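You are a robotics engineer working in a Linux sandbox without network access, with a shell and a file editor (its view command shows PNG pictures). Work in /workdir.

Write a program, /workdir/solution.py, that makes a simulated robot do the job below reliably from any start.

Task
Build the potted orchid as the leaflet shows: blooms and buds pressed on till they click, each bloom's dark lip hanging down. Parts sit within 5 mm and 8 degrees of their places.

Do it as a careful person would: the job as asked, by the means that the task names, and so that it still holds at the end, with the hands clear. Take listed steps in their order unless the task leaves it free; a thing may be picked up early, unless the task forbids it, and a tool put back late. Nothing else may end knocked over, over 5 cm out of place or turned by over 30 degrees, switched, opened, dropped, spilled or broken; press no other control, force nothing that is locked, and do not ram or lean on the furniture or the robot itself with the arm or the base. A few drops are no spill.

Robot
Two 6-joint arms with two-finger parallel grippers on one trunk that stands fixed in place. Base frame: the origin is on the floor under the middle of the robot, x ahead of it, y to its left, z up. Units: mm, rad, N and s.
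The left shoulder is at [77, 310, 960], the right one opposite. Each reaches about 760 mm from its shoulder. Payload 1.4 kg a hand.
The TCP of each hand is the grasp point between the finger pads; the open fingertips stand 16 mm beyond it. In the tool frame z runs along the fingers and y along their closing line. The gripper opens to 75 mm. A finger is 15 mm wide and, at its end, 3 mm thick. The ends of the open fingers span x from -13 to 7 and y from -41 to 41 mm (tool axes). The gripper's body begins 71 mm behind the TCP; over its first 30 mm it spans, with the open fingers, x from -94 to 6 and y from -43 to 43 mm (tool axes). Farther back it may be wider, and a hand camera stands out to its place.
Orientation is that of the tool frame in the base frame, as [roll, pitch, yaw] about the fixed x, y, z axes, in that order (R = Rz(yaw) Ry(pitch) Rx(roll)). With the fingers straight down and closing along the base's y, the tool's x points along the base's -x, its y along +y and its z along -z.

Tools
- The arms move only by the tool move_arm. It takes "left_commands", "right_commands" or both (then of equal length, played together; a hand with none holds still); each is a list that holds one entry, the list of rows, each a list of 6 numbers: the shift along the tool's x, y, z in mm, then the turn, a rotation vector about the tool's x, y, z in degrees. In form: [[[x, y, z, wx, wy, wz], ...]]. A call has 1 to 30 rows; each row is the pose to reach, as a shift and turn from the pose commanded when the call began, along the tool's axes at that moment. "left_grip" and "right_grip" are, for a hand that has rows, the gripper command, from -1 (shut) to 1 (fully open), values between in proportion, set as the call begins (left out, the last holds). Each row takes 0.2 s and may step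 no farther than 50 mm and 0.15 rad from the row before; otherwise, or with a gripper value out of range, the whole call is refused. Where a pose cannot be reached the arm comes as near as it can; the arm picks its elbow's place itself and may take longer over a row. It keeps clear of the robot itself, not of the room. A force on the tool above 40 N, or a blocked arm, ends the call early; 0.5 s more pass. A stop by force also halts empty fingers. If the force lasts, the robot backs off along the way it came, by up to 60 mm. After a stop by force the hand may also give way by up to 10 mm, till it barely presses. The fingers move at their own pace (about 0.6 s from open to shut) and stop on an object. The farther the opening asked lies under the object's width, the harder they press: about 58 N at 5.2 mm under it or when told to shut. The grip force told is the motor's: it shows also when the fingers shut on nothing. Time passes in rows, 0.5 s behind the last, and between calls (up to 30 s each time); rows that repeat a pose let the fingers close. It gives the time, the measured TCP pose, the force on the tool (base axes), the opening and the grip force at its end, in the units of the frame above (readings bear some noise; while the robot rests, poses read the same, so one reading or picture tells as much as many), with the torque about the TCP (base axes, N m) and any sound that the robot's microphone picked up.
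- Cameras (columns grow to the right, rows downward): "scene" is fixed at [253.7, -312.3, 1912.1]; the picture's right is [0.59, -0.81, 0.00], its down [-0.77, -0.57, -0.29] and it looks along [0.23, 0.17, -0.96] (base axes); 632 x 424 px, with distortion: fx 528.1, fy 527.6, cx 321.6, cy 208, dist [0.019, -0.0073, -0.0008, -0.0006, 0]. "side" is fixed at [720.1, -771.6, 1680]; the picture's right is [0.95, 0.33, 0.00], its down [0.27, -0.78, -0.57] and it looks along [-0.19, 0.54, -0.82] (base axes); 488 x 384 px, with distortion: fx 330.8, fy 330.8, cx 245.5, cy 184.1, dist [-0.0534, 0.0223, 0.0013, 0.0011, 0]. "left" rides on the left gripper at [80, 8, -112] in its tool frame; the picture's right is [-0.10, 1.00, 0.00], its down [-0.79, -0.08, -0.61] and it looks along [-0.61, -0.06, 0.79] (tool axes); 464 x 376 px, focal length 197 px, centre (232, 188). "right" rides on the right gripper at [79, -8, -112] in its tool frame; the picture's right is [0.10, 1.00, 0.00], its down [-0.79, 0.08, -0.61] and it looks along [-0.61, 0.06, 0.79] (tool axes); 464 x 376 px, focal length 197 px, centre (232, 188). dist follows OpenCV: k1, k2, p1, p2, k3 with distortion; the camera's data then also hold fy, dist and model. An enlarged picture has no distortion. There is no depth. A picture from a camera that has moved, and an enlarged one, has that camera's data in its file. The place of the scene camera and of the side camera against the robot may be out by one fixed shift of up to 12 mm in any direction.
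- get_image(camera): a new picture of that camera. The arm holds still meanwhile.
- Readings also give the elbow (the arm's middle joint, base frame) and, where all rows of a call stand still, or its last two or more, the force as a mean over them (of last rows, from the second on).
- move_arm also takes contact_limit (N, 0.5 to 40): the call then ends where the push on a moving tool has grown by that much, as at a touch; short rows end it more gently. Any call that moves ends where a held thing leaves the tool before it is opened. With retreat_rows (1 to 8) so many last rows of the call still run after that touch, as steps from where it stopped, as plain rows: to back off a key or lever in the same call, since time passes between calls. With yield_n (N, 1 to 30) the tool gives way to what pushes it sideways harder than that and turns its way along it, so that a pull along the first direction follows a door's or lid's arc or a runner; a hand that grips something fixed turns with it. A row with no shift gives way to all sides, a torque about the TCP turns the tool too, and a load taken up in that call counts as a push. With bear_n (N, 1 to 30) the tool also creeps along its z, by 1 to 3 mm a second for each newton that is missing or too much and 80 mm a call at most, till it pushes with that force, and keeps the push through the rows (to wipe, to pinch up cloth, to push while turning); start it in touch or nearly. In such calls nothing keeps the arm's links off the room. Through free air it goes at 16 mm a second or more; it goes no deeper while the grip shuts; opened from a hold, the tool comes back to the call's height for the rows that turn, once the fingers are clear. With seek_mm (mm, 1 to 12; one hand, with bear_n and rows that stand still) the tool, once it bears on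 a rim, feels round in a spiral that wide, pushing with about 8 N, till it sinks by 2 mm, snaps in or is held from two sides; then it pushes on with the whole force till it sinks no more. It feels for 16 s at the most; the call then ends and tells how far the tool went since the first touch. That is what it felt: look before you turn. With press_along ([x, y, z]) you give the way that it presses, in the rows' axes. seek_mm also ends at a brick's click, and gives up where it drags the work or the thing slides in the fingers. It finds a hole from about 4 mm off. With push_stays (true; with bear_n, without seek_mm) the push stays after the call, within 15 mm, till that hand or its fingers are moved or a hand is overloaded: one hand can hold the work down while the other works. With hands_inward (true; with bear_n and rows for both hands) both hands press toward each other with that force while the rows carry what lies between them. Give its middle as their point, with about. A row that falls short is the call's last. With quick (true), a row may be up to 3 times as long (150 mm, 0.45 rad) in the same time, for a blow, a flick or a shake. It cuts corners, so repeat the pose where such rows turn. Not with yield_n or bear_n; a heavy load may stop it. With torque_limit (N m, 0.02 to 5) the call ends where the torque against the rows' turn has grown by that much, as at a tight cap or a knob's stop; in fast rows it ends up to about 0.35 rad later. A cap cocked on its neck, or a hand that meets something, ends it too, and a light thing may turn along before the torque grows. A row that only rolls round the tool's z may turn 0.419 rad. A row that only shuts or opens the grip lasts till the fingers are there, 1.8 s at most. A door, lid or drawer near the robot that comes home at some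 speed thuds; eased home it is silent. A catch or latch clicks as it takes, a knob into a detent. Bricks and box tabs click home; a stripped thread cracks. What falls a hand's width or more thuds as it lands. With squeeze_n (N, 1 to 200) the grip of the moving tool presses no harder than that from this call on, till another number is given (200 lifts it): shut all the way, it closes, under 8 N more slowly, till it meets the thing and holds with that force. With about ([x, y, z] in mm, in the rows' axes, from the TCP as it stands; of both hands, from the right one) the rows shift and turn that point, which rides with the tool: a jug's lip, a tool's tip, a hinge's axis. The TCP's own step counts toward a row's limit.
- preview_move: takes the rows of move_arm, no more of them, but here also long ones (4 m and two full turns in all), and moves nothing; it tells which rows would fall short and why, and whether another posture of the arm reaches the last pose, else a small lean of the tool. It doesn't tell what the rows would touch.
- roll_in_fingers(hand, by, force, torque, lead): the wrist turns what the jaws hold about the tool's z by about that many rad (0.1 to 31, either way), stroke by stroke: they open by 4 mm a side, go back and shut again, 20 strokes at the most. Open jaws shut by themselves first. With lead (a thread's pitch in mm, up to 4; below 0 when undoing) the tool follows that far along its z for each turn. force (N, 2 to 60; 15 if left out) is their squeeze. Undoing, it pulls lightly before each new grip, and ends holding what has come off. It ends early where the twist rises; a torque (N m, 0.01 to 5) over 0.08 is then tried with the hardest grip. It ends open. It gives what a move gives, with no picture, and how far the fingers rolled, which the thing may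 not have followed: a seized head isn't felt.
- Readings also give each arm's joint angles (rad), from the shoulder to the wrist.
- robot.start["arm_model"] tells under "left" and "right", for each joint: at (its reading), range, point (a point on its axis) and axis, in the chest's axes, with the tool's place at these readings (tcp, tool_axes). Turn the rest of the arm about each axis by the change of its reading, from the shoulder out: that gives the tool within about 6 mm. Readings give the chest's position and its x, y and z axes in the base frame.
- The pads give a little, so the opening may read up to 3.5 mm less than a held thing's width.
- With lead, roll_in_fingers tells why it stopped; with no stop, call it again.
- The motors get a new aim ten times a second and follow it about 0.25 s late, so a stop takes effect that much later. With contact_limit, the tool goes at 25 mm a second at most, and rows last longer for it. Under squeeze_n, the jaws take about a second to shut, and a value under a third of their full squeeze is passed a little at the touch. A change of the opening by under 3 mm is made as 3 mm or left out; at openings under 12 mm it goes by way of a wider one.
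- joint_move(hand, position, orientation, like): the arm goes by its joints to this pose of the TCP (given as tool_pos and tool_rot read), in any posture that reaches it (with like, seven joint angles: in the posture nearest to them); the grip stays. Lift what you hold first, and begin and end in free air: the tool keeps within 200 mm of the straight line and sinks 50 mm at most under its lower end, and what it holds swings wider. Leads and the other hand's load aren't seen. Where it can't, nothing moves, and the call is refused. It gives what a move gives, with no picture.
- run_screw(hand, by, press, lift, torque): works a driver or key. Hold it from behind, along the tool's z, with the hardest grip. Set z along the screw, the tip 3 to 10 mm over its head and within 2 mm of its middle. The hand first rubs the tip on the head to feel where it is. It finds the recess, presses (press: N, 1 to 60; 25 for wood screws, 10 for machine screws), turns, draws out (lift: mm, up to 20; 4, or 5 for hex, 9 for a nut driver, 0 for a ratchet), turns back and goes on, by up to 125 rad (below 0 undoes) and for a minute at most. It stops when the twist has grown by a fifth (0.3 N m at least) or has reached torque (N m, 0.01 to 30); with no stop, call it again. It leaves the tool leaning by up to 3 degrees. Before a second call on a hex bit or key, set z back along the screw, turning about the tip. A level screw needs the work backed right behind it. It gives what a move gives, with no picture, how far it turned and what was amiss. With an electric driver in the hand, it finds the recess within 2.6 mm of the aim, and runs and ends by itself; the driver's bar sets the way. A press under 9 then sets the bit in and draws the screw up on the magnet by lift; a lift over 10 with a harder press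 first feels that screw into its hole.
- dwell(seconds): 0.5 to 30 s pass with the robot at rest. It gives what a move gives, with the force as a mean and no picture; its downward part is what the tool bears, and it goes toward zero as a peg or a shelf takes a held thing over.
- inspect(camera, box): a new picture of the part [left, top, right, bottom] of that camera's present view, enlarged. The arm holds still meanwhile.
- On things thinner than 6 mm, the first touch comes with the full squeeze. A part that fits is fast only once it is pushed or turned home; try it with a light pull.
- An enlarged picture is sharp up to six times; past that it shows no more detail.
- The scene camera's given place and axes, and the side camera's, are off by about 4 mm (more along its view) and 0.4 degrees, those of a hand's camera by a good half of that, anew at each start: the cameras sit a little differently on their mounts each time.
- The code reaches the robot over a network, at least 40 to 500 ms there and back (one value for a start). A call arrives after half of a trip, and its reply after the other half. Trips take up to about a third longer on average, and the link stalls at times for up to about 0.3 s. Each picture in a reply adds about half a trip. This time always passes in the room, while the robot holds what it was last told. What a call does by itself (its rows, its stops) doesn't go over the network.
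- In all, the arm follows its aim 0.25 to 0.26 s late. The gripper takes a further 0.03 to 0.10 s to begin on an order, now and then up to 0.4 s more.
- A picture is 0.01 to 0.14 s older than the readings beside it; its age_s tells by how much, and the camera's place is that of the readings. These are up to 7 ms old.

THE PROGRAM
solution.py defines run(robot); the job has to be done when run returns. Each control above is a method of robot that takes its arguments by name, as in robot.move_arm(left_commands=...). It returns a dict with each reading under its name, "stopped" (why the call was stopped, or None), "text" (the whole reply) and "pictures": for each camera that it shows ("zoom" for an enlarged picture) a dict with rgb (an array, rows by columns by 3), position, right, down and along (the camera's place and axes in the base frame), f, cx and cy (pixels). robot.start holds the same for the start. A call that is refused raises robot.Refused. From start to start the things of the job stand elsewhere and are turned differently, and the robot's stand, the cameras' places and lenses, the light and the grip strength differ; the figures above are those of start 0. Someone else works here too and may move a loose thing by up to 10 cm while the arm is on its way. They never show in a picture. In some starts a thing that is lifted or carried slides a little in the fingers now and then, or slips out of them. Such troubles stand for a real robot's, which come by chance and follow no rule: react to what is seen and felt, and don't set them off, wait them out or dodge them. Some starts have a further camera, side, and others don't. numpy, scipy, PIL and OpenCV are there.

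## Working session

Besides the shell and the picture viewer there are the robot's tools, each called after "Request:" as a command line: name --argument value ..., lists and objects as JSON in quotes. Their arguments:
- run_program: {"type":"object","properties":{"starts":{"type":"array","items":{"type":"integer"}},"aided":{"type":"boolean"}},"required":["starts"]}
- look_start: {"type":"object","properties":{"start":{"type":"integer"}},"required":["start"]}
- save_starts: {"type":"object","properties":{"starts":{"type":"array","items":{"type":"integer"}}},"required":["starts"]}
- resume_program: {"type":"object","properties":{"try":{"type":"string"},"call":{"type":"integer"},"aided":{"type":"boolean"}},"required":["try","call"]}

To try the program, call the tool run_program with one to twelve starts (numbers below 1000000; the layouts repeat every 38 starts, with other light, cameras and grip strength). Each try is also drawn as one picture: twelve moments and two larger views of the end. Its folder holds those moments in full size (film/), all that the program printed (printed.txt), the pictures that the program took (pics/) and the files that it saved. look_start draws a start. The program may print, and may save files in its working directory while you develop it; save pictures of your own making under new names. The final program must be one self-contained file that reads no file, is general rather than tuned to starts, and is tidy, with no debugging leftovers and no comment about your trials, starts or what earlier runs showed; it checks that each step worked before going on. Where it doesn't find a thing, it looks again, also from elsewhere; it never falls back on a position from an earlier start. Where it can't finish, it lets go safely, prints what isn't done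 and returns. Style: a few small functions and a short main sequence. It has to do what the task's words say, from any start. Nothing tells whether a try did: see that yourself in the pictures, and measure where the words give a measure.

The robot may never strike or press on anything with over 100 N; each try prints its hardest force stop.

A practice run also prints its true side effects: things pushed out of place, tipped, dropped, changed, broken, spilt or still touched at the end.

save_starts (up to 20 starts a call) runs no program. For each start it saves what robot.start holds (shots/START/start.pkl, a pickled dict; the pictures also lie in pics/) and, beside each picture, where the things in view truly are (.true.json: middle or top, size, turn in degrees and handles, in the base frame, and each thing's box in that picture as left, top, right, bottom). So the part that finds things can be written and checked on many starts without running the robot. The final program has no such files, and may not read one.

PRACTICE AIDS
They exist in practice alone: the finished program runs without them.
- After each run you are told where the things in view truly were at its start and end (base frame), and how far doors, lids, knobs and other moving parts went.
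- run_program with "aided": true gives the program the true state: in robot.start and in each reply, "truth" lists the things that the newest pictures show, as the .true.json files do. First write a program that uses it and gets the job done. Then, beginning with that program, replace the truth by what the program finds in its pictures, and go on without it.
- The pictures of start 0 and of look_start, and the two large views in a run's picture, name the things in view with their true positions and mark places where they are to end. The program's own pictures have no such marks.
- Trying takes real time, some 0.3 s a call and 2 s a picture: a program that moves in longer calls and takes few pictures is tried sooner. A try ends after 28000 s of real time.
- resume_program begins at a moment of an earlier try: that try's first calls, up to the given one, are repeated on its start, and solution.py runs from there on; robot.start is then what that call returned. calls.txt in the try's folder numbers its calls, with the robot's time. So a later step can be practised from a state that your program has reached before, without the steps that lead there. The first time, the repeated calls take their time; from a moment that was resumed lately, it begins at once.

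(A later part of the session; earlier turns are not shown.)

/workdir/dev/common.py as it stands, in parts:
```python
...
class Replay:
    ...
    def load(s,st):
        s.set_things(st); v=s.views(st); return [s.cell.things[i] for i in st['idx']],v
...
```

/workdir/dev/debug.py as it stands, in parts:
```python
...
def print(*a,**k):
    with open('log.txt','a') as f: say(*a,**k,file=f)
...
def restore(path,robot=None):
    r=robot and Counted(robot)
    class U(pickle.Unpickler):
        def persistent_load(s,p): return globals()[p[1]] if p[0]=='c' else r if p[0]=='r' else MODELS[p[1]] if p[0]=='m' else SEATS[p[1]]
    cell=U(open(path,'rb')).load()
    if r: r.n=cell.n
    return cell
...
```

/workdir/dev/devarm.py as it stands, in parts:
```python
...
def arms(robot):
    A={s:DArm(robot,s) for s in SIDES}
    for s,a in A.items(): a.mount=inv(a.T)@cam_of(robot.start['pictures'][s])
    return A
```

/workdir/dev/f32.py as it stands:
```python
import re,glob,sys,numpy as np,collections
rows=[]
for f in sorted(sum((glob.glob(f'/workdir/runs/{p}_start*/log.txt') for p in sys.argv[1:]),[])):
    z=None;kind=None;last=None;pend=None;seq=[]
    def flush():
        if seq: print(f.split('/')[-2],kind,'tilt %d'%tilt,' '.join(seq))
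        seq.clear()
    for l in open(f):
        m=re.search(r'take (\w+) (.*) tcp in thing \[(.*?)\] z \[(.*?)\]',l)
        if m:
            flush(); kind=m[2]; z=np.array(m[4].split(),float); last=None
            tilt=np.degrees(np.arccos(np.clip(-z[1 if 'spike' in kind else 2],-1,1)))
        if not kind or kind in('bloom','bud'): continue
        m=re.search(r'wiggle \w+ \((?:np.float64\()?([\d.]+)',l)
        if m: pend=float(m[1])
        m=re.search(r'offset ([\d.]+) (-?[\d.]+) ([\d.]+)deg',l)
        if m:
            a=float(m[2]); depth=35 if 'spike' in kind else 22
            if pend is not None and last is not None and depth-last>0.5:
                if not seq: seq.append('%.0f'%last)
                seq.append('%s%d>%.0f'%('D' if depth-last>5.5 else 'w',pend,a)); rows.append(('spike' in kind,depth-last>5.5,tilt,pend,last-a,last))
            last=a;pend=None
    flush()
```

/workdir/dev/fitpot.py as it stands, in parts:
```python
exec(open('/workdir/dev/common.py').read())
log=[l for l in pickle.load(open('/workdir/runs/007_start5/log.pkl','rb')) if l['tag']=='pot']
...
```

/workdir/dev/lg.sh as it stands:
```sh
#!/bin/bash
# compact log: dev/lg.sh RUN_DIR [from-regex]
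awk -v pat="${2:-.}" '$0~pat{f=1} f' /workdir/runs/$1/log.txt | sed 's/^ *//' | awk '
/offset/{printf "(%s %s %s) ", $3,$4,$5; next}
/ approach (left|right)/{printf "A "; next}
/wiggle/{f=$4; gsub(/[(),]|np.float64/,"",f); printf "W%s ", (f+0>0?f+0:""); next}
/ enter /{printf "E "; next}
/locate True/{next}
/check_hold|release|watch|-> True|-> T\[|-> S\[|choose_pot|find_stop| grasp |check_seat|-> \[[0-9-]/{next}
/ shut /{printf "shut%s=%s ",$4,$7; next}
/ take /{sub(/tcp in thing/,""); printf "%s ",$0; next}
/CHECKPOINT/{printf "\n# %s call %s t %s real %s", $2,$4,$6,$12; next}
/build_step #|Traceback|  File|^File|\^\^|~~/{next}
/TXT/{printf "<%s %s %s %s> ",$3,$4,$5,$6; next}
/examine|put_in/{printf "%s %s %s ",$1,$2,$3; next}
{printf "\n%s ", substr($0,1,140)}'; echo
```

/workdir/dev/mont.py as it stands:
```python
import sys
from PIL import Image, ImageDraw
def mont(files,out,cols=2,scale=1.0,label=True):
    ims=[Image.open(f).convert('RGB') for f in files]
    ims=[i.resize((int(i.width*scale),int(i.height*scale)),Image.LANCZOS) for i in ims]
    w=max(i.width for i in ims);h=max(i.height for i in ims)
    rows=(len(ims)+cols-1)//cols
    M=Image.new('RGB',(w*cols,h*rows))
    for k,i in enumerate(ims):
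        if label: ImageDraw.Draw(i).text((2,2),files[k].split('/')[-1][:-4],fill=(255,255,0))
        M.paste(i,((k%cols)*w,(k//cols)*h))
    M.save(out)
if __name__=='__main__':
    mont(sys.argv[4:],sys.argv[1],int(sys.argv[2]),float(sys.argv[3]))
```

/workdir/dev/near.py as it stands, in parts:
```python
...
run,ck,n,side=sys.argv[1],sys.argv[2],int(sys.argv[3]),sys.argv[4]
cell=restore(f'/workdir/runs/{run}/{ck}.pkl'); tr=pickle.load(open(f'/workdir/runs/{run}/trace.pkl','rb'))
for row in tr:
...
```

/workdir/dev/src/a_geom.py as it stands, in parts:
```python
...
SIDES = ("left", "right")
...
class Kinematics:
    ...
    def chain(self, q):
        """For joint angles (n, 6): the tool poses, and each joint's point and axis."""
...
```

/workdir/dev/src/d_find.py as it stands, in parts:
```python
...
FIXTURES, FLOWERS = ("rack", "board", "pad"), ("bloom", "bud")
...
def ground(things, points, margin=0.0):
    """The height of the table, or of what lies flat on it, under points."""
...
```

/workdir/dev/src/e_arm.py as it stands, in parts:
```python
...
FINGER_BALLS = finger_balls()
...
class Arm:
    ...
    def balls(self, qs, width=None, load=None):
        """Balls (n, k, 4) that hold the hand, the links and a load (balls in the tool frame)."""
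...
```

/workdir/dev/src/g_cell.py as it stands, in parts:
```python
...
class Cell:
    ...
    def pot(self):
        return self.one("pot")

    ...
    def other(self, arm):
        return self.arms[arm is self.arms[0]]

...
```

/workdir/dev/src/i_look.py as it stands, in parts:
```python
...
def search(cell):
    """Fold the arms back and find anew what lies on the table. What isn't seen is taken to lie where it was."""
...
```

```bash
cd /workdir; export OMP_NUM_THREADS=1 OPENBLAS_NUM_THREADS=1; cat > dev/f33.py <<'E'
exec(open('/workdir/dev/common.py').read())
run=sys.argv[1]; lo,hi=int(sys.argv[2]),int(sys.argv[3])
cell=restore(f'/workdir/runs/{run}/c_build_step00.pkl')
T=pickle.load(open(f'/workdir/runs/{run}/trace.pkl','rb'))
print('table',cell.table.ravel(),'pot',cell.pot.T[:3,3])
last={}
for n,side,aims,read,w,F in T:
    last[side]=read
    if lo<=n<=hi and len(aims)>2:
        arm=cell.arms[SIDES.index(side)]; o=cell.other(arm)
        q=read+arm.offsets; TT,p,ax=arm.kin.chain(q)
        b=arm.balls(q,w)[0]; ob=o.balls(last[o.side]+o.offsets)[0]
        d=np.linalg.norm(b[:,None,:3]-ob[:,:3],axis=2)-b[:,None,3]-ob[:,3]
        print(n,side,'tcp',TT[0,:3,3].round(),'z',TT[0,:3,2],'J3',p[0,2].round(),'J4',p[0,3].round(),'J5',p[0,4].round(),'other %.0f'%d.min(),'F',F)
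for t in cell.things:
    if t.kind in FIXTURES+('leaflet',): print(t.kind,t.T[:3,3].round(),t.model.vertices.min(0),t.model.vertices.max(0))
E
python dev/f33.py 045_start58 325 385
```

```text
table [ 348.04 -649.94 1028.04  530.06] pot [488.15 -84.31 740.  ]
325 right tcp [487. -69. 846.] z [ 0.18  0.98 -0.01] J3 [ 275. -263. 1119.] J4 [ 382. -245.  891.] J5 [ 454. -231.  931.] other 38 F [1.9, -0.3, 2.8]
328 right tcp [489. -69. 841.] z [ 0.18  0.98 -0.02] J3 [ 277. -263. 1116.] J4 [ 386. -245.  889.] J5 [ 459. -231.  927.] other 40 F [-5.6, -1.8, 11.1]
332 right tcp [491. -71. 841.] z [ 0.16  0.99 -0.01] J3 [ 280. -264. 1112.] J4 [ 392. -247.  887.] J5 [ 465. -234.  926.] other 45 F [-11.5, -3.4, 16.5]
336 right tcp [489. -69. 841.] z [ 0.16  0.99 -0.01] J3 [ 280. -263. 1112.] J4 [ 390. -246.  886.] J5 [ 463. -233.  926.] other 42 F [-4.4, -4.4, 19.0]
340 right tcp [488. -70. 841.] z [ 0.16  0.99 -0.  ] J3 [ 281. -264. 1111.] J4 [ 388. -247.  883.] J5 [ 459. -234.  925.] other 42 F [-3.4, -5.2, 20.2]
344 right tcp [487. -67. 839.] z [ 0.18  0.98 -0.03] J3 [ 275. -262. 1118.] J4 [ 384. -243.  892.] J5 [ 458. -229.  927.] other 37 F [2.8, 0.3, 4.2]
348 right tcp [491. -71. 844.] z [0.16 0.99 0.01] J3 [ 284. -265. 1107.] J4 [ 392. -249.  879.] J5 [ 462. -236.  925.] other 46 F [-9.7, -3.9, 16.7]
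352 right tcp [486. -67. 835.] z [ 0.18  0.98 -0.06] J3 [ 271. -261. 1123.] J4 [ 383. -242.  898.] J5 [ 460. -226.  928.] other 35 F [5.7, 1.3, 3.0]
356 right tcp [490. -72. 844.] z [0.17 0.99 0.02] J3 [ 284. -265. 1107.] J4 [ 390. -250.  878.] J5 [ 459. -237.  925.] other 45 F [-11.0, -5.2, 17.3]
360 right tcp [485. -68. 832.] z [ 0.19  0.98 -0.09] J3 [ 268. -261. 1128.] J4 [ 383. -241.  904.] J5 [ 461. -225.  929.] other 35 F [6.3, 2.9, 3.5]
364 right tcp [489. -69. 837.] z [ 0.2   0.98 -0.04] J3 [ 274. -262. 1120.] J4 [ 385. -244.  894.] J5 [ 460. -229.  928.] other 40 F [-8.5, -5.2, 13.6]
368 right tcp [490. -69. 836.] z [ 0.17  0.98 -0.05] J3 [ 275. -263. 1119.] J4 [ 391. -244.  896.] J5 [ 467. -229.  927.] other 42 F [-9.3, -2.9, 19.3]
372 right tcp [489. -68. 837.] z [ 0.17  0.98 -0.04] J3 [ 275. -263. 1119.] J4 [ 389. -244.  894.] J5 [ 465. -229.  927.] other 41 F [-4.7, -5.9, 16.4]
376 right tcp [490. -69. 837.] z [ 0.16  0.99 -0.05] J3 [ 275. -263. 1118.] J4 [ 392. -244.  895.] J5 [ 468. -230.  927.] other 42 F [-7.5, -3.5, 17.3]
380 right tcp [488. -69. 837.] z [ 0.17  0.98 -0.04] J3 [ 276. -263. 1117.] J4 [ 389. -245.  892.] J5 [ 464. -231.  926.] other 41 F [-6.4, -5.7, 24.2]
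384 right tcp [490. -70. 836.] z [ 0.16  0.99 -0.04] J3 [ 277. -264. 1117.] J4 [ 393. -245.  894.] J5 [ 469. -231.  926.] other 44 F [-3.2, -3.6, 22.1]
leaflet [ 732. -188.  740.] [   0. -210.    0.] [200. 210. 257.]
pad [737. 267. 740.] [ -69.  -111.5    0. ] [ 69.  111.5  11. ]
board [ 456. -358.  740.] [ -51.5 -129.5    0. ] [ 51.5 129.5   8. ]
pad [ 644. -389.  740.] [ -69.  -111.5    0. ] [ 69.  111.5  11. ]
board [447. 223. 740.] [ -51.5 -129.5    0. ] [ 51.5 129.5   8. ]
rack [403. -63. 740.] [ -35. -123.    0.] [ 35. 123.  28.]
```

View /workdir/runs/045_start58/film.png

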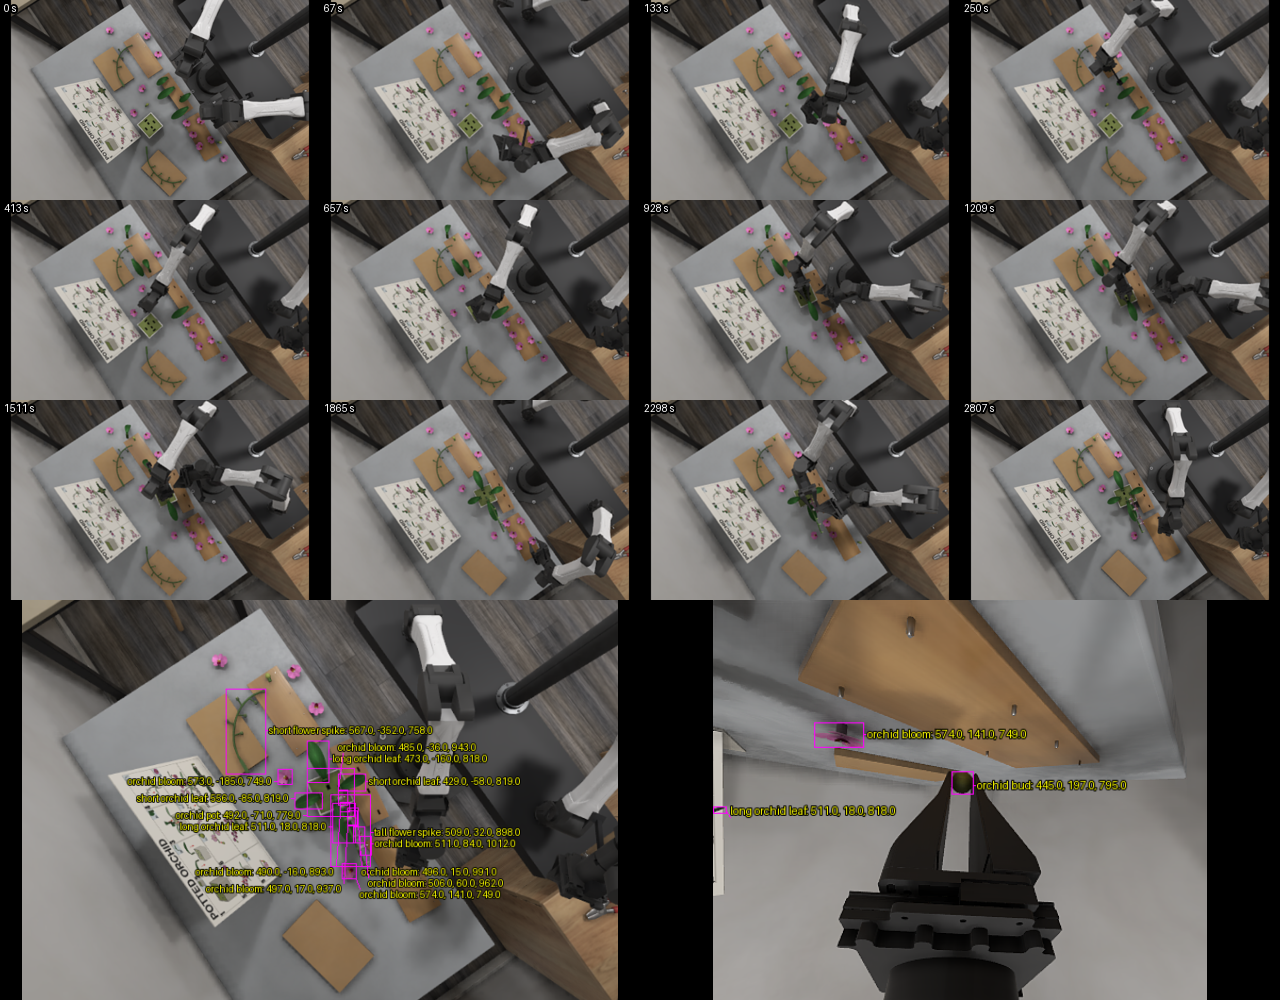

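```bash
cd /workdir; export OMP_NUM_THREADS=1 OPENBLAS_NUM_THREADS=1; cat > dev/f34.py <<'E'
"""calls at whose end the hand's body or links were near the table / fixtures"""
exec(open('/workdir/dev/common.py').read())
for d in sorted(sum((glob.glob(f'/workdir/runs/{p}_start*') for p in sys.argv[1:]),[])):
    try: cell=restore(f'{d}/c_build_step00.pkl'); T=pickle.load(open(f'{d}/trace.pkl','rb'))
    except Exception as e: continue
    out=[]
    for n,side,aims,read,w,F in T:
        if len(aims)>2:
            arm=cell.arms[SIDES.index(side)]; b=arm.balls(read+arm.offsets,w)[0][2*len(FINGER_BALLS):]
            h=(b[:,2]-b[:,3]-ground(cell.things,b[:,:3])); k=h.argmin()
            if h[k]<3: out.append('%d%s:%d/%.0f/%.0fN'%(n,side[0],k,h[k],np.linalg.norm(F)))
    print(d.split('/')[-1],len(out),' '.join(out[:14]))
E
python dev/f34.py 040 041 042 045; python dev/f32.py 040 041 042 | grep leaf | awk 'length>70' | cut -c1-250
```

```text
040_start1 2 533r:58/3/7N 541r:58/3/4N
040_start10 7 341r:58/-1/5N 348r:58/-7/10N 352r:58/-7/14N 359r:58/-7/15N 363r:58/-8/20N 1477l:57/-1/9N 1484l:57/-5/5N
040_start12 0 
040_start3 2 735r:57/1/9N 869l:58/2/15N
041_start0 1 358r:57/1/10N
041_start1 2 115r:58/1/3N 860r:58/2/11N
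041_start14 27 265l:57/-7/7N 272l:57/-8/13N 276l:57/-9/18N 280l:57/-10/19N 284l:57/-10/23N 288l:57/-9/14N 292l:57/-8/16N 296l:57/-9/18N 300l:57/-9/17N 304l:57/-8/17N 308l:57/-8/12N 312l:57/-9/19N 331l:58/3/9N 337l:57/3/12N
041_start6 0 
042_start20 36 198l:57/-1/7N 199l:57/-8/7N 335l:57/-1/7N 376l:57/1/7N 380l:57/-2/11N 384l:57/-4/10N 388l:57/-3/11N 392l:57/-5/13N 396l:57/-3/16N 400l:57/-5/10N 404l:57/-5/14N 408l:58/-3/15N 412l:57/-3/11N 416l:57/-6/15N
042_start21 8 64r:58/-4/4N 67r:58/-20/6N 68r:58/-25/6N 69r:58/-30/6N 219l:57/1/6N 220l:57/-7/6N 221l:57/-7/7N 222l:57/-14/7N
042_start22 1 397r:58/-7/11N
042_start23 0 
045_start24 0 
045_start58 31 325r:58/2/3N 328r:58/-2/13N 332r:57/-3/20N 336r:57/-3/20N 340r:58/-4/21N 344r:58/-3/5N 348r:57/-3/20N 352r:58/-3/7N 356r:57/-3/21N 360r:58/-2/8N 364r:57/-2/17N 368r:57/-3/22N 372r:57/-3/18N 376r:57/-3/19N
045_start59 10 121r:57/1/7N 206r:58/1/7N 213r:58/3/13N 226l:57/-2/9N 255r:57/1/6N 582r:57/-4/9N 583r:58/-11/8N 1311r:57/-5/4N 1321r:57/1/12N 1442r:58/2/11N
045_start61 1 897r:58/1/8N
041_start14 short leaf tilt 65 19 w4>10 D2>15 D5>16 D8>16 D11>17 w8>16 D2>16 D5>17 w12>15 D2>17 w12>11 D2>17 w4>14 D2>19 w8>16 D2>24 w4>13 D2>19 w8>14 D2>17 w12>14 D2>20 w12>12 D2>17
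042_start20 long leaf tilt 77 18 w4>16 D2>15 D5>14 D2>15 D5>14 D8>13 D2>13 D5>14 D8>12 D2>14 D5>15 D8>15 D11>11 D2>13 D5>12 D8>14 D11>11 D2>12 D5>13 D8>16 D11>12 D2>14 D5>16 D8>11 D2>14 D5>15 D8>16 D11>16 D12>14 D2>15 D5>16 D8>17 w8>15 D2>16
042_start23 long leaf tilt 30 21 w4>22 w4>22 w4>22 w4>22 w4>22 w4>22 w4>22
042_start23 short leaf tilt 65 19 w4>11 D2>5 w4>9 D2>5 w4>8 D2>7 w4>8 w4>8 D2>4 w4>5
```

```bash
cd /workdir; export OMP_NUM_THREADS=1 OPENBLAS_NUM_THREADS=1; sed -i 's/h=(b\[:,2\]-b\[:,3\]-ground(cell.things,b\[:,:3\])); k=h.argmin()/h=Space(cell.table,[t for t in cell.things if t.kind in FIXTURES]).clearance(b[:,None]); k=h.argmin()/' dev/f34.py; python dev/f34.py 040 041 042 045 | cut -c1-200; for a in "045_start58 28[0-9]|29[0-8]" "042_start20 3[2-7][0-9]" "041_start14 2[3-6][0-9]" "040_start10 3[1-4][0-9]"; do set -- $a; echo == $1; grep -E "\[($2)\|" runs/$1/log.txt | grep -E "take|check_hold|locate|put_in|lift|hand_over" | cut -c1-190 | grep -B8 -A1 put_in | head -14; done
```

```text
040_start1 2 533r:58/3/7N 541r:58/3/4N
040_start10 7 341r:58/-1/5N 348r:58/-7/10N 352r:58/-7/14N 359r:58/-7/15N 363r:58/-8/20N 1477l:57/-1/9N 1484l:57/-5/5N
040_start12 0 
040_start3 2 735r:57/1/9N 869l:58/2/15N
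041_start0 1 358r:57/1/10N
041_start1 3 115r:58/1/3N 860r:58/2/11N 1155r:57/2/11N
041_start14 27 265l:57/-7/7N 272l:57/-8/13N 276l:57/-9/18N 280l:57/-10/19N 284l:57/-10/23N 288l:57/-9/14N 292l:57/-8/16N 296l:57/-9/18N 300l:57/-9/17N 304l:57/-8/17N 308l:57/-8/12N 312l:57/-9/19N 331l
041_start6 0 
042_start20 33 376l:57/1/7N 380l:57/-2/11N 384l:57/-4/10N 388l:57/-3/11N 392l:57/-5/13N 396l:57/-3/16N 400l:57/-5/10N 404l:57/-5/14N 408l:58/-3/15N 412l:57/-3/11N 416l:57/-6/15N 420l:57/-6/17N 424l:57
042_start21 0 
042_start22 1 397r:58/-7/11N
042_start23 2 1097r:58/2/5N 1099r:58/1/17N
045_start24 0 
045_start58 31 325r:58/2/3N 328r:58/-2/13N 332r:57/-3/20N 336r:57/-3/20N 340r:58/-4/21N 344r:58/-3/5N 348r:57/-3/20N 352r:58/-3/7N 356r:57/-3/21N 360r:58/-2/8N 364r:57/-2/17N 368r:57/-3/22N 372r:57/-3
045_start59 5 121r:58/-6/7N 206r:58/1/7N 213r:57/3/13N 226l:57/0/9N 1442r:58/2/11N
045_start61 1 897r:58/0/8N
== 045_start58
  [284|790] locate True long leaf 0.92 [-3.5 -2.4  2.9 -0.2  1.   0.4]
  [291|807] take right long leaf tcp in thing [-9.9  0.8 39. ] z [ 0.91  0.   -0.41] y [-0.  1. -0.] tilt 62
 [291|807] lift right
 [293|809] check_hold right
  [294|809] locate True long leaf 0.63 [-0.  -0.2  1.3 -0.4  1.  -0.1]
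 [295|817] put_in right #0 long leaf
  [298|824] locate True pot 0.93 [-1.1 -2.2 -0.3 -0.   0.1  0.2] long leaf 0.71 [-8.3  0.2 -1.7  0.4 21.7 -0.1]
== 042_start20
  [332|813] locate False long leaf 0.35 [ 0.  0.  0. -0.  0.  0.]
  [332|813] locate True long leaf 0.45 [-8.4 -4.  -1.2  0.4 17.5  0.3]
  [333|846] check_hold left
   [334|846] locate True long leaf 0.65 [-0.5  1.3  1.7  2.2  1.1  0.9]
  [351|878] locate True long leaf 0.62 [-5.4  7.7 -0.2  1.3 -0.4 -1.1]
  [357|888] take left long leaf tcp in thing [-5.7  0.9 32.7] z [ 0.98  0.   -0.21] y [-0.  1. -0.] tilt 59
 [358|890] check_hold left
  [359|890] locate True long leaf 0.75 [ 0.3 -0.2  0.6 -0.6  0.1 -0.5]
 [360|897] put_in left #1 long leaf
  [363|904] locate True pot 0.89 [-0.1 -0.8 -0.4 -0.   0.  -0.2] long leaf 0.62 [-2.4  0.   0.2 -0.9  3.2 -0.6]
== 041_start14
  [231|545] locate True pot 0.85 [ 0.4 -0.8  1.5  0.  -0.  -0.2] long leaf 0.62 [ 0.7  0.5  1.2 -0.2  0.9 -0.6]
  [235|552] locate True pot 0.88 [-0.2  1.4 -0.1 -0.   0.  -0.3] long leaf 0.59 [-0.7 -0.2 -0.5  0.1 -0.1  0.3]
  [240|557] locate True pot 0.90 [-0.1 -0.1  1.5  0.  -0.  -0.2] long leaf 0.64 [ 0.6 -0.2  1.1 -0.5  0.7 -0.4]
  [244|566] locate True short leaf 0.91 [-5.5  0.6  2.8  1.1  0.4  0.9]
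  [250|579] take left short leaf tcp in thing [-9.5 -0.5 35.9] z [ 0.91 -0.   -0.41] y [0. 1. 0.] tilt 62
 [251|581] check_hold left
  [252|581] locate True short leaf 0.84 [-0.6  0.  -0.6  0.4  5.2  0. ]
 [254|591] put_in left #2 short leaf
  [258|599] locate True pot 0.68 [ 0.4 -0.6 -0.3 -0.  -0.   1.2] short leaf 0.73 [-5.7 -0.1 -1.3 -0.2  5.8 -0.5]
== 040_start10
   [310|641] take right short leaf tcp in thing [-9.  -1.3 39.8] z [ 0.95 -0.01 -0.3 ] y [ 0.01  1.   -0.  ] tilt 54
  [312|645] check_hold right
   [313|645] locate True short leaf 0.79 [-1.9  0.2  2.8 -0.1  4.2 -0.1]
 [314|649] put_in right #2 short leaf
  [317|652] locate True pot 0.47 [ 1.3  0.5 -1.7  0.   0.   0. ] short leaf 0.48 [ 2.8  0.   0.4 -0.1 -4.8  1.4]
```

```bash
cd /workdir; python - <<'E'
import re,glob
# along before release and after, for leaves
for f in sorted(glob.glob('/workdir/runs/0[34]*_start*/log.txt')):
    L=open(f).read().splitlines(); kind=None; last=None; out=[]
    for i,l in enumerate(L):
        m=re.search(r'put_in \w+ #(\d+)',l)
        if m: kind=int(m[1]); last=None
        m=re.search(r'offset ([\d.]+) (-?[\d.]+) ([\d.]+)deg',l)
        if m: last=float(m[2])
        if ' release ' in l and kind in (0,1,2,3,4,12) and last and last>3.4:
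            for k in L[i:i+8]:
                m=re.search(r'offset ([\d.]+) (-?[\d.]+) ([\d.]+)deg',k)
                if m: out.append('#%d %.0f>%s/%s°'%(kind,last,m[2],m[3])); break
            kind=None
        if 'TROUBLE' in l: kind=None
    if out: print(f.split('/')[-2],*out,end=' | ')
E
```

```text
032_start7 #3 4>1.0/2.5° | 038_start11 #0 5>1.2/2.4° #2 4>1.3/3.6° | 038_start2 #3 6>3.1/2.5° | 040_start10 #2 5>1.4/2.6° | 041_start0 #3 4>0.8/2.1° | 045_start24 #2 4>1.2/2.8° | 045_start58 #0 5>0.4/1.9° | 
```

```bash
cd /workdir; sed -n 72,135p runs/045_start58/log.txt | cut -c1-160 | grep -v "Traceback\|File\|\^\^\|~~"; echo ======; sed -n 215,262p runs/045_start59/log.txt | cut -c1-160| grep -v "Traceback\|File\|\^\^\|~~"
```

```text
    [126|396] locate True bud 0.93 [ 1.3 -1.7  0.2  4.9  0.3  3.5]
   [126|396] grasp right bud@[ 601 -106  749] 224
    [131|407] approach right  miss [ 0.8 -0.1  1.5] 0.1deg F [-11.5, -4.3, 2.0]
    [133|411] enter right  miss [-0.3  0.9  0.7] 0.3deg F [-13.6, -3.8, 3.8]
    [135|414] shut right 25 N width 14.4
    [135|414] take right bud tcp in thing [ 8.2  1.6 21.9] z [-0.67  0.01 -0.74] y [0.   1.   0.01] tilt 38
   [135|414] lift right
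   [136|417] check_hold right
    [137|417] locate True bud 0.88 [ 1.   0.  -0.7  0.1 -3.  -0.4]
   [137|417] lay_down right T[ 470. -362.  753.]
    [138|423] check_hold right
     [139|423] locate False bud 0.39 [ 0.  0.  0.  0. -0.  0.]
     [139|423] locate True bud 0.49 [  0.7  -2.4  -1.5  -8.   -1.3 -17.8]
    [139|423] TROUBLE a place is beyond the right arm's reach
place_pot: a place is beyond the right arm's reach
[139|423] free_hands
 [139|423] check_hold right
  [140|423] locate True bud 0.46 [ 0.6  0.1  0.1  0.6 -0.6 -0.1]
 [140|423] find_spare_place right
  [140|423] -> T[ 447. -448.  753.] cpu 2.1
 [140|423] lay_down right T[ 447. -448.  753.]
  [141|431] check_hold right
   [142|431] locate True bud 0.45 [ -9.6  -3.9   4.8 -10.5  31.5   5. ]
  [145|441] enter right  miss [ 3.1 -7.8  6.9] 2.5deg F [-2.6, 2.0, 11.4]
  [145|441] release right
[148|450] search
[157|450] place_pot
 [157|450] clear_away
 [157|450] drag_pot
  [162|488] locate True pot 0.95 [-0.8  0.5  0.7  0.   0.  -0. ]
  [166|501] approach left  miss [ 0.5 -1.6  3.7] 0.5deg F [1.3, 0.6, 3.6]
  [167|504] approach left  miss [-0.3 -0.  -1.2] 0.2deg F [-3.7, 2.5, 3.0]
  [170|508] enter left  miss [ 0.8 -1.   4.6] 0.7deg F [-4.6, 2.8, 6.2]
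  [172|511] shut left 40 N width 62.0
  [178|525] locate True pot 0.89 [ 1.1  1.3 -1.4  0.   0.   0.6]
 [178|525] drag_pot
  [184|546] locate True pot 0.97 [ 0.8 -0.7 -0.5 -0.  -0.   0.1]
  [188|556] approach right  miss [-2.4 -1.2 -4.1] 1.0deg F [-3.9, -3.7, 1.7]
  [191|564] approach right  miss [-1.9  2.8  0.8] 0.3deg F [0.9, 0.6, 3.2]
  [194|569] enter right  miss [ 8.8  6.5 11.1] 3.5deg F [-0.3, -0.7, 5.8]
  [196|572] shut right 40 N width 0.0
  [199|580] TROUBLE the fingertips missed the pot's slots
place_pot: the fingertips missed the pot's slots
[199|580] free_hands
[201|589] search
[210|589] place_pot
 [210|589] clear_away
 [210|589] drag_pot
  [215|618] locate True pot 0.97 [ 0.3 -1.3  1.4  0.  -0.  -0.1]
  [217|623] approach right  miss [-0.2  0.1  1.9] 0.1deg F [1.4, 0.9, 2.6]
  [220|631] approach right  miss [ 0.4 -1.   1.6] 0.3deg F [0.9, -0.9, 2.9]
  [223|636] enter right  miss [1.1 0.5 4.6] 0.9deg F [-1.9, -1.9, 7.2]
  [225|638] shut right 40 N width 62.0
  [231|651] locate True pot 0.96 [-0.2  2.  -2.  -0.  -0.   1. ]
 [231|651] drag_pot
  [234|656] locate True pot 0.97 [-0.  -0.2 -0.6 -0.   0.  -0.2]
  [237|664] approach right  miss [ 1.  -0.6 -1. ] 0.1deg F [2.2, -0.1, 2.7]
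  [238|664] locate True pot 0.95 [-0.5 -0.  -0.2 -0.  -0.   0.1]
  [239|667] approach right  miss [ 0.1 -0.1  0.5] 0.5deg F [0.9, -0.8, 3.4]
  [242|671] enter right  miss [1.1 0.1 2.6] 0.9deg F [-1.9, -2.6, 5.6]
  [244|674] shut right 40 N width 62.0
  [246|679] locate True pot 0.86 [-0.  -0.  -0.5 -0.   0.  -0.1]
  [248|682] locate True pot 0.89 [ 0.2 -0.2 -0.1 -0.   0.  -0.2]
  [252|688] locate True pot 0.96 [ 0.6  0.3 -0.4 -0.  -0.  -0.1]
======
     [284|762] locate True bloom 0.83 [-0.2 -0.3  0.3  0.   0.3 -0. ]
    [285|765] enter right  miss [-1.5  1.9  0.7] 0.3deg F [1.8, 1.3, 3.1]
    [285|765] release right
 [287|769] drag_pot
  [294|795] locate True pot 0.97 [-0.1 -0.4  2.1  0.   0.  -0.1]
  [298|805] approach left  miss [0.8 1.3 1.8] 0.1deg F [3.0, 0.3, 4.0]
  [301|813] approach left  miss [-0.5 -1.5  0.7] 0.2deg F [2.5, 0.1, 3.1]
  [304|817] enter left  miss [-0.  -1.4  5.6] 0.4deg F [-9.5, 4.2, 6.2]
  [306|820] shut left 40 N width 50.0
  [312|832] locate True pot 0.91 [-0.7  0.7 -4.2  0.   0.   0.5]
 [312|832] drag_pot
  [319|854] locate True pot 0.96 [-0.1  0.2 -2.1 -0.  -0.   0.3]
  [323|865] approach right  miss [-0.8 -2.8 -5.8] 0.7deg F [-2.4, -2.8, 2.8]
  [326|873] approach right  miss [-1.2  0.1 -5.2] 0.4deg F [-6.6, -5.4, 1.1]
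  [329|876] enter right  miss [1.6 1.6 5.2] 0.7deg F [0.4, 0.0, 6.7]
  [331|879] shut right 40 N width 61.9
  [337|892] locate True pot 0.88 [ 1.6  4.  -2.  -0.  -0.   1. ]
 [337|892] drag_pot
  [341|899] locate True pot 0.96 [-0.4 -1.5  1.5  0.   0.  -0.1]
  [343|905] approach right  miss [ 0.3 -0.4  0.9] 0.3deg F [1.9, -0.2, 4.5]
  [346|912] approach right  miss [ 0.1 -0.1  1.7] 0.2deg F [-0.7, -1.5, 3.3]
  [349|916] enter right  miss [2.1 1.2 5.6] 0.9deg F [0.5, 0.1, 8.6]
  [351|919] shut right 40 N width 61.9
  [357|931] locate True pot 0.97 [ 0.3  2.7 -0.8 -0.  -0.   1.8]
 [357|931] drag_pot
  [361|937] locate True pot 0.97 [-0.   0.4  0.   0.   0.   0. ]
  [365|946] approach right  miss [ 0.1 -1.1  0.4] 0.1deg F [0.2, -0.1, 3.3]
  [368|953] approach right  miss [-0.3  2.  -0. ] 0.1deg F [1.3, 0.8, 1.6]
  [371|957] enter right  miss [12.5  6.  11.1] 3.9deg F [0.1, 0.5, 6.0]
  [373|961] shut right 40 N width 0.0
  [376|967] TROUBLE the fingertips missed the pot's slots
place_pot: the fingertips missed the pot's slots
[376|967] free_hands
[377|974] search
[386|974] place_pot
 [386|974] clear_away
 [386|974] drag_pot
  [390|998] locate True pot 0.97 [-0.7 -0.1 -0.  -0.  -0.   0. ]
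  [394|1008] approach right  miss [ 1.2 -1.4 -0.9] 0.1deg F [1.3, -0.3, 3.4]
  [395|1010] approach right  miss [ 0.1 -0.4  0.8] 0.1deg F [1.3, -0.5, 2.3]
  [398|1014] enter right  miss [1.4 0.6 4.8] 1.3deg F [-2.9, -2.2, 8.0]
  [400|1016] shut right 40 N width 61.9
  [406|1029] locate True pot 0.97 [ 0.5  1.2 -1.4 -0.  -0.   0.9]
 [406|1029] drag_pot
  [409|1033] locate True pot 0.96 [-0.5 -0.8 -0.6 -0.   0.  -0.3]
  [412|1040] approach right  miss [-1.4 -0.3  0.8] 0.2deg F [1.3, -0.2, 2.8]
  [413|1040] locate True pot 0.83 [-0.2  0.4  0.   0.  -0.   0.2]
  [416|1047] approach right  miss [-0.1  0.4  0.8] 0.3deg F [-0.1, -1.7, 3.4]
```

```bash
cd /workdir; sed -n 25,40p runs/045_start24/log.txt | cut -c1-160 | grep -v "Traceback\|File\|\^\^\|~~"; echo ======; dev/lg.sh 045_start61 | sed -n '/step07/,/step10/p' | cut -c1-420;  echo ======; dev/lg.sh 045_start59 | sed -n '/step11/,/step14/p' | cut -c1-420
```

```text
     [75|211] locate True short leaf 0.92 [ 0.2 -0.4 -0.  -0.2 -0.4  0.3]
    [78|217] enter right  miss [-0.9 -0.4  1.7] 0.7deg F [0.7, -0.1, 5.5]
    [78|217] release right
 [80|220] drag_pot
  [86|257] locate True pot 0.97 [ 0.4 -0.3  1.8 -0.   0.  -0.1]
  [88|262] approach left  miss [-0.1 -0.2 -0.1] 0.2deg F [0.4, -1.1, 1.7]
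  [90|267] approach left  miss [-0.4 -0.5 -1.4] 0.2deg F [1.3, -2.9, 2.8]
  [93|270] enter left  miss [ 0.5 -0.2  2.3] 0.2deg F [1.1, -2.4, 7.3]
  [95|272] shut left 40 N width 49.9
  [101|286] locate True pot 0.94 [ 4.1  1.9 -4.5 -0.   0.   1.2]
 [101|286] drag_pot
  [106|301] locate False pot 0.04 [-0.  0.  0.  0.  0.  0.]
  [106|301] TROUBLE the pot isn't where it was
place_pot: the pot isn't where it was
[106|301] free_hands
[108|310] search
======
# c_build_step07 call 611 t 1510 real 1620[611|1510] examine left A E shut20=41.2 [625|1548] take left bloom  [-4.5 -7.3 21.6] z [ 0.3  -0.15 -0.94] y [-0.35 -0.94  0.04] tilt 21 
[625|1548] lift left [629|1565] put_in left (2.4 30.5 1.0deg) A (0.1 11.0 0.7deg) W (0.4 3.9 0.8deg) 
[641|1589] pinch #7 bloom bloom@[452  13 938] 0 
[641|1589] TROUBLE no hand gets to pinch the bloom 
[641|1589] ease_off [left,right] #7 bloom T[452. -63. 781.] (0.4 3.9 0.8deg) 
[642|1593] pinch #7 bloom bloom@[452  12 938] 1 
[642|1593] TROUBLE no hand gets to pinch the bloom 
[642|1593] pinch #7 bloom bloom@[452  12 938] 2 
[642|1593] TROUBLE no hand gets to pinch the bloom 
[642|1593] pinch #7 bloom bloom@[452  12 938] 3 
[642|1593] TROUBLE no hand gets to pinch the bloom (0.2 2.9 4.1deg) 
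[648|1603] pinch #7 bloom bloom@[452  12 938] 0 A E <heard: snap  > shut34=25.3 
[658|1634] -> [right] cpu 1.4 (1.8 1.3 121.0deg) 
[659|1634] regrip #7 bloom A E shut20=42.1 [669|1667] take left bloom  [ 3.6 -0.5 19.5] z [-0.3  -0.05 -0.95] y [-0.18  0.98  0.  ] tilt 83 [669|1667] put_in left (0.1 0.3 1.0deg) 
[672|1674] pinch #7 bloom bloom@[455  11 938] 0 
[672|1674] TROUBLE no hand gets to pinch the bloom (0.2 -0.1 0.9deg) 
# c_build_step08 call 676 t 1683 real 1788[676|1683] examine left A E shut20=42.1 [687|1713] take left bloom  [-1.   0.3 24.7] z [ 0.08  0.05 -1.  ] y [-0.5   0.87  0.  ] tilt 5 
[687|1713] lift left [692|1732] put_in left (3.3 28.6 1.3deg) A (0.4 11.3 0.6deg) W (0.4 4.7 0.6deg) W (0.2 2.1 1.4deg) 
[706|1759] pinch #8 bloom bloom@[457  10 992] 0 A E <heard: snap  > shut34=25.3 
[715|1783] -> [right] cpu 1.0 (0.5 1.7 0.7deg) 
# c_build_step09 call 719 t 1789 real 1900[719|1789] examine right A E shut20=42.1 [733|1835] take right bloom  [-0.7  1.2 20.8] z [-0.41  0.   -0.91] y [-0. -1. -0.] tilt 25 
[733|1835] lift right [736|1843] put_in right (1.8 26.2 0.7deg) A (2.2 12.1 0.6deg) A (1.2 10.5 0.2deg) W (1.0 9.1 1.5deg) W (0.1 4.8 0.6deg) W (0.2 2.8 3.1deg) 
[758|1887] pinch #9 bloom bloom@[466  49 968] 0 A E <heard: snap  > shut34=25.8 
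[770|1928] -> [left] cpu 1.6 (1.6 -0.9 1.1deg) 
# c_build_step10 call 774 t 1934 real 2053[774|1933] examine left A E shut20=42.1 [784|1964] take left bloom  [-2.1  4.9 18.2] z [ 0.51 -0.29 -0.81] y [-0.5  -0.86 -0.01] tilt 36 
======
# c_build_step11 call 1003 t 2259 real 2420
[1003|2259] move_aside bud@[476 460 747] S[507. 207. 753.] [1003|2259] examine left A E shut25=14.4 [1014|2305] take left bud  [10.2  1.3 18.3] z [-0.95  0.   -0.31] y [ 0.  1. -0.] tilt 9 
[1014|2305] lift left 
[1016|2308] lay_down left T[507. 207. 753.] E [1023|2320] examine right A E shut25=14.4 [1035|2352] take right bud  [ 9.  -0.4 25.9] z [-0.5  -0.   -0.87] y [ 0.  1. -0.] tilt 50 
[1035|2352] lift right [1038|2360] put_in right (7.4 29.4 0.5deg) A (2.7 13.1 0.7deg) A (0.2 9.7 0.6deg) W (2.2 9.2 1.9deg) W (0.6 2.1 0.6deg) 
[1056|2390] pinch #11 bud bud@[555  62 987] 0 
[1056|2390] TROUBLE no hand gets to pinch the bud 
[1056|2390] ease_off [right,left] #11 bud T[ 512. -113.  782.] (0.6 2.1 0.6deg) (1.0 2.0 0.9deg) (0.4 1.7 1.7deg) 
[1062|2396] pinch #11 bud bud@[550  63 988] 1 A E <heard: snap  > shut34=32.7 
[1074|2426] -> [left] cpu 1.3 (0.2 -0.0 0.7deg) 
# c_build_step12 call 1078 t 2430 real 2638
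[1078|2430] -> [inf] cpu 6.3 [1078|2430] examine right A E shut45=8.2 [1089|2467] take right short spike  [ 48.2 105.4  11.9] z [-0.57  0.58 -0.59] y [-0.71 -0.7  -0.  ] tilt 54 
[1089|2467] lift right 
[1091|2470] hand_over right S[ 505. -140.  781.] 
[1091|2470] find_meeting right S[ 505. -140.  781.] 
[1091|2470] -> [T[ 492.   42. 1038.],3940] cpu 1.5 A E shut45=8.2 [1107|2511] take left short spike  [ 24.3 166.9   5.4] z [ 0.33 -0.58 -0.74] y [-0.87 -0.5  -0.  ] tilt 56 [1112|2530] put_in left (4.5 48.5 0.5deg) A (2.0 40.2 0.3deg) W (1.0 29.7 0.2deg) W4 (0.7 10.1 2.2deg) W2 (0.6 6.8 1.1deg) W2 (0.3 1.6 0.1deg) (0.2 1.6 1.0deg) 
# c_build_step13 call 1140 t 2577 real 2831
[1140|2576] move_aside bloom@[547 160 758] S[517. 223. 748.] [1140|2576] examine left A E 
[1153|2615] TROUBLE the fingers missed a bloom 
build_step: the fingers missed a bloom 
[1153|2615] free_hands 
[1156|2629] search 
[1165|2629] move_aside bloom@[546 160 758] S[521. 384. 748.] [1165|2629] examine left A E shut20=41.6 [1176|2669] take left bloom  [ 0.   2.6 21.7] z [ 0.59  0.01 -0.81] y [-0.    1.    0.01] tilt 36 
[1176|2669] lift left 
[1178|2671] lay_down left T[521. 384. 748.] E [1185|2685] examine left A E shut20=42.0 [1197|2708] take left bloom  [ 1.7  0.5 24.6] z [ 0.01 -0.   -1.  ] y [-0.98 -0.17 -0.01] tilt 0 
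[1197|2708] lift left [1201|2732] put_in left (3.9 25.6 0.8deg) A (2.8 11.8 0.3deg) A (0.5 11.6 0.2deg) W (0.2 7.5 1.3deg) W (0.6 2.7 0.6deg) 
[1220|2767] pinch #13 bloom bloom@[ 482 -177  893] 0 
[1224|2787] locate False short spike 0.30 [ 2.   0.   2.  -0.7  1.6  0.2] bloom 0.69 [ 2.1 -0.1 -1.2  0.1  0.4 -1. ] A E <heard: snap  > shut34=25.5 
[1233|2810] -> [right] cpu 7.5 (0.2 -0.0 1.6deg) 
# c_build_step14 call 1237 t 2815 real 3136
```

```bash
cd /workdir; grep -E "\[11(4[0-9]|5[0-3])\|" runs/045_start59/log.txt | cut -c1-150; grep -E "\[11(6[5-9]|7[0-6])\|" runs/045_start59/log.txt | cut -c1-150; ls runs/045_start24/f01[0]* runs/045_start59/f11[4-7]*; python dev/mont.py /tmp/m.png 3 0.6 runs/045_start24/f0101.jpg runs/045_start24/f0106.jpg runs/045_start61/f0659.jpg
```

```text
  [1140|2576] locate True pot 0.75 [0.2 0.1 0.5 0.  0.  0. ] short spike 0.79 [-0.2  0.2 -0.3  0.3  0.8 -0.2]
  [1140|2576]    offset 0.2 1.6 1.0deg [-0.2  1.6 -0.   0.3  0.9 -0.3]
  [1140|2576] -> [1.6,1.0] cpu 0.3
[1140|2576] build_step #13 bloom
 [1140|2576] find_stopover bloom@[547 160 758] S[ 490. -181.  893.]
  [1140|2576] -> [2.2,S[517. 223. 748.]] cpu 6.1
 [1140|2576] move_aside bloom@[547 160 758] S[517. 223. 748.]
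  [1140|2576] examine left bloom@[547 160 758] T[545. 159. 769.]
   [1145|2600] locate True bloom 0.96 [-4.5 -2.3  3.2 -0.8  0.8  0.2]
  [1145|2600] grasp left bloom@[542 162 761] 75
   [1148|2607] approach left  miss [ 0.7 -1.1 -0.4] 0.5deg F [-11.1, 2.5, 1.3]
   [1151|2611] enter left  miss [ 5.8 -0.8 -1.6] 1.1deg F [-9.0, 0.9, 2.2]
   [1153|2615] TROUBLE the fingers missed a bloom
[1153|2615] free_hands
[1165|2629] build_step #13 bloom
 [1165|2629] find_stopover bloom@[546 160 758] S[ 490. -181.  893.]
  [1165|2629] -> [2.5,S[521. 384. 748.]] cpu 6.1
 [1165|2629] move_aside bloom@[546 160 758] S[521. 384. 748.]
  [1165|2629] examine left bloom@[546 160 758] T[544. 162. 768.]
   [1169|2655] locate True bloom 0.87 [-2.5 -2.4  2.7 -0.6  0.6  0.1]
  [1169|2655] grasp left bloom@[542 160 761] 2257
   [1173|2664] approach left  miss [ 0.1  0.  -1. ] 0.2deg F [-8.8, 2.7, 1.8]
   [1174|2666] enter left  miss [-0.5  0.3  0.6] 0.3deg F [-9.0, 2.5, 2.7]
   [1176|2669] shut left 20 N width 41.6
   [1176|2669] take left bloom tcp in thing [ 0.   2.6 21.7] z [ 0.59  0.01 -0.81] y [-0.    1.    0.01] tilt 36
  [1176|2669] lift left
runs/045_start24/f0101.jpg
runs/045_start24/f0106.jpg
runs/045_start59/f1140.jpg
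runs/045_start59/f1145.jpg
runs/045_start59/f1169.jpg
runs/045_start59/f1178.jpg
```

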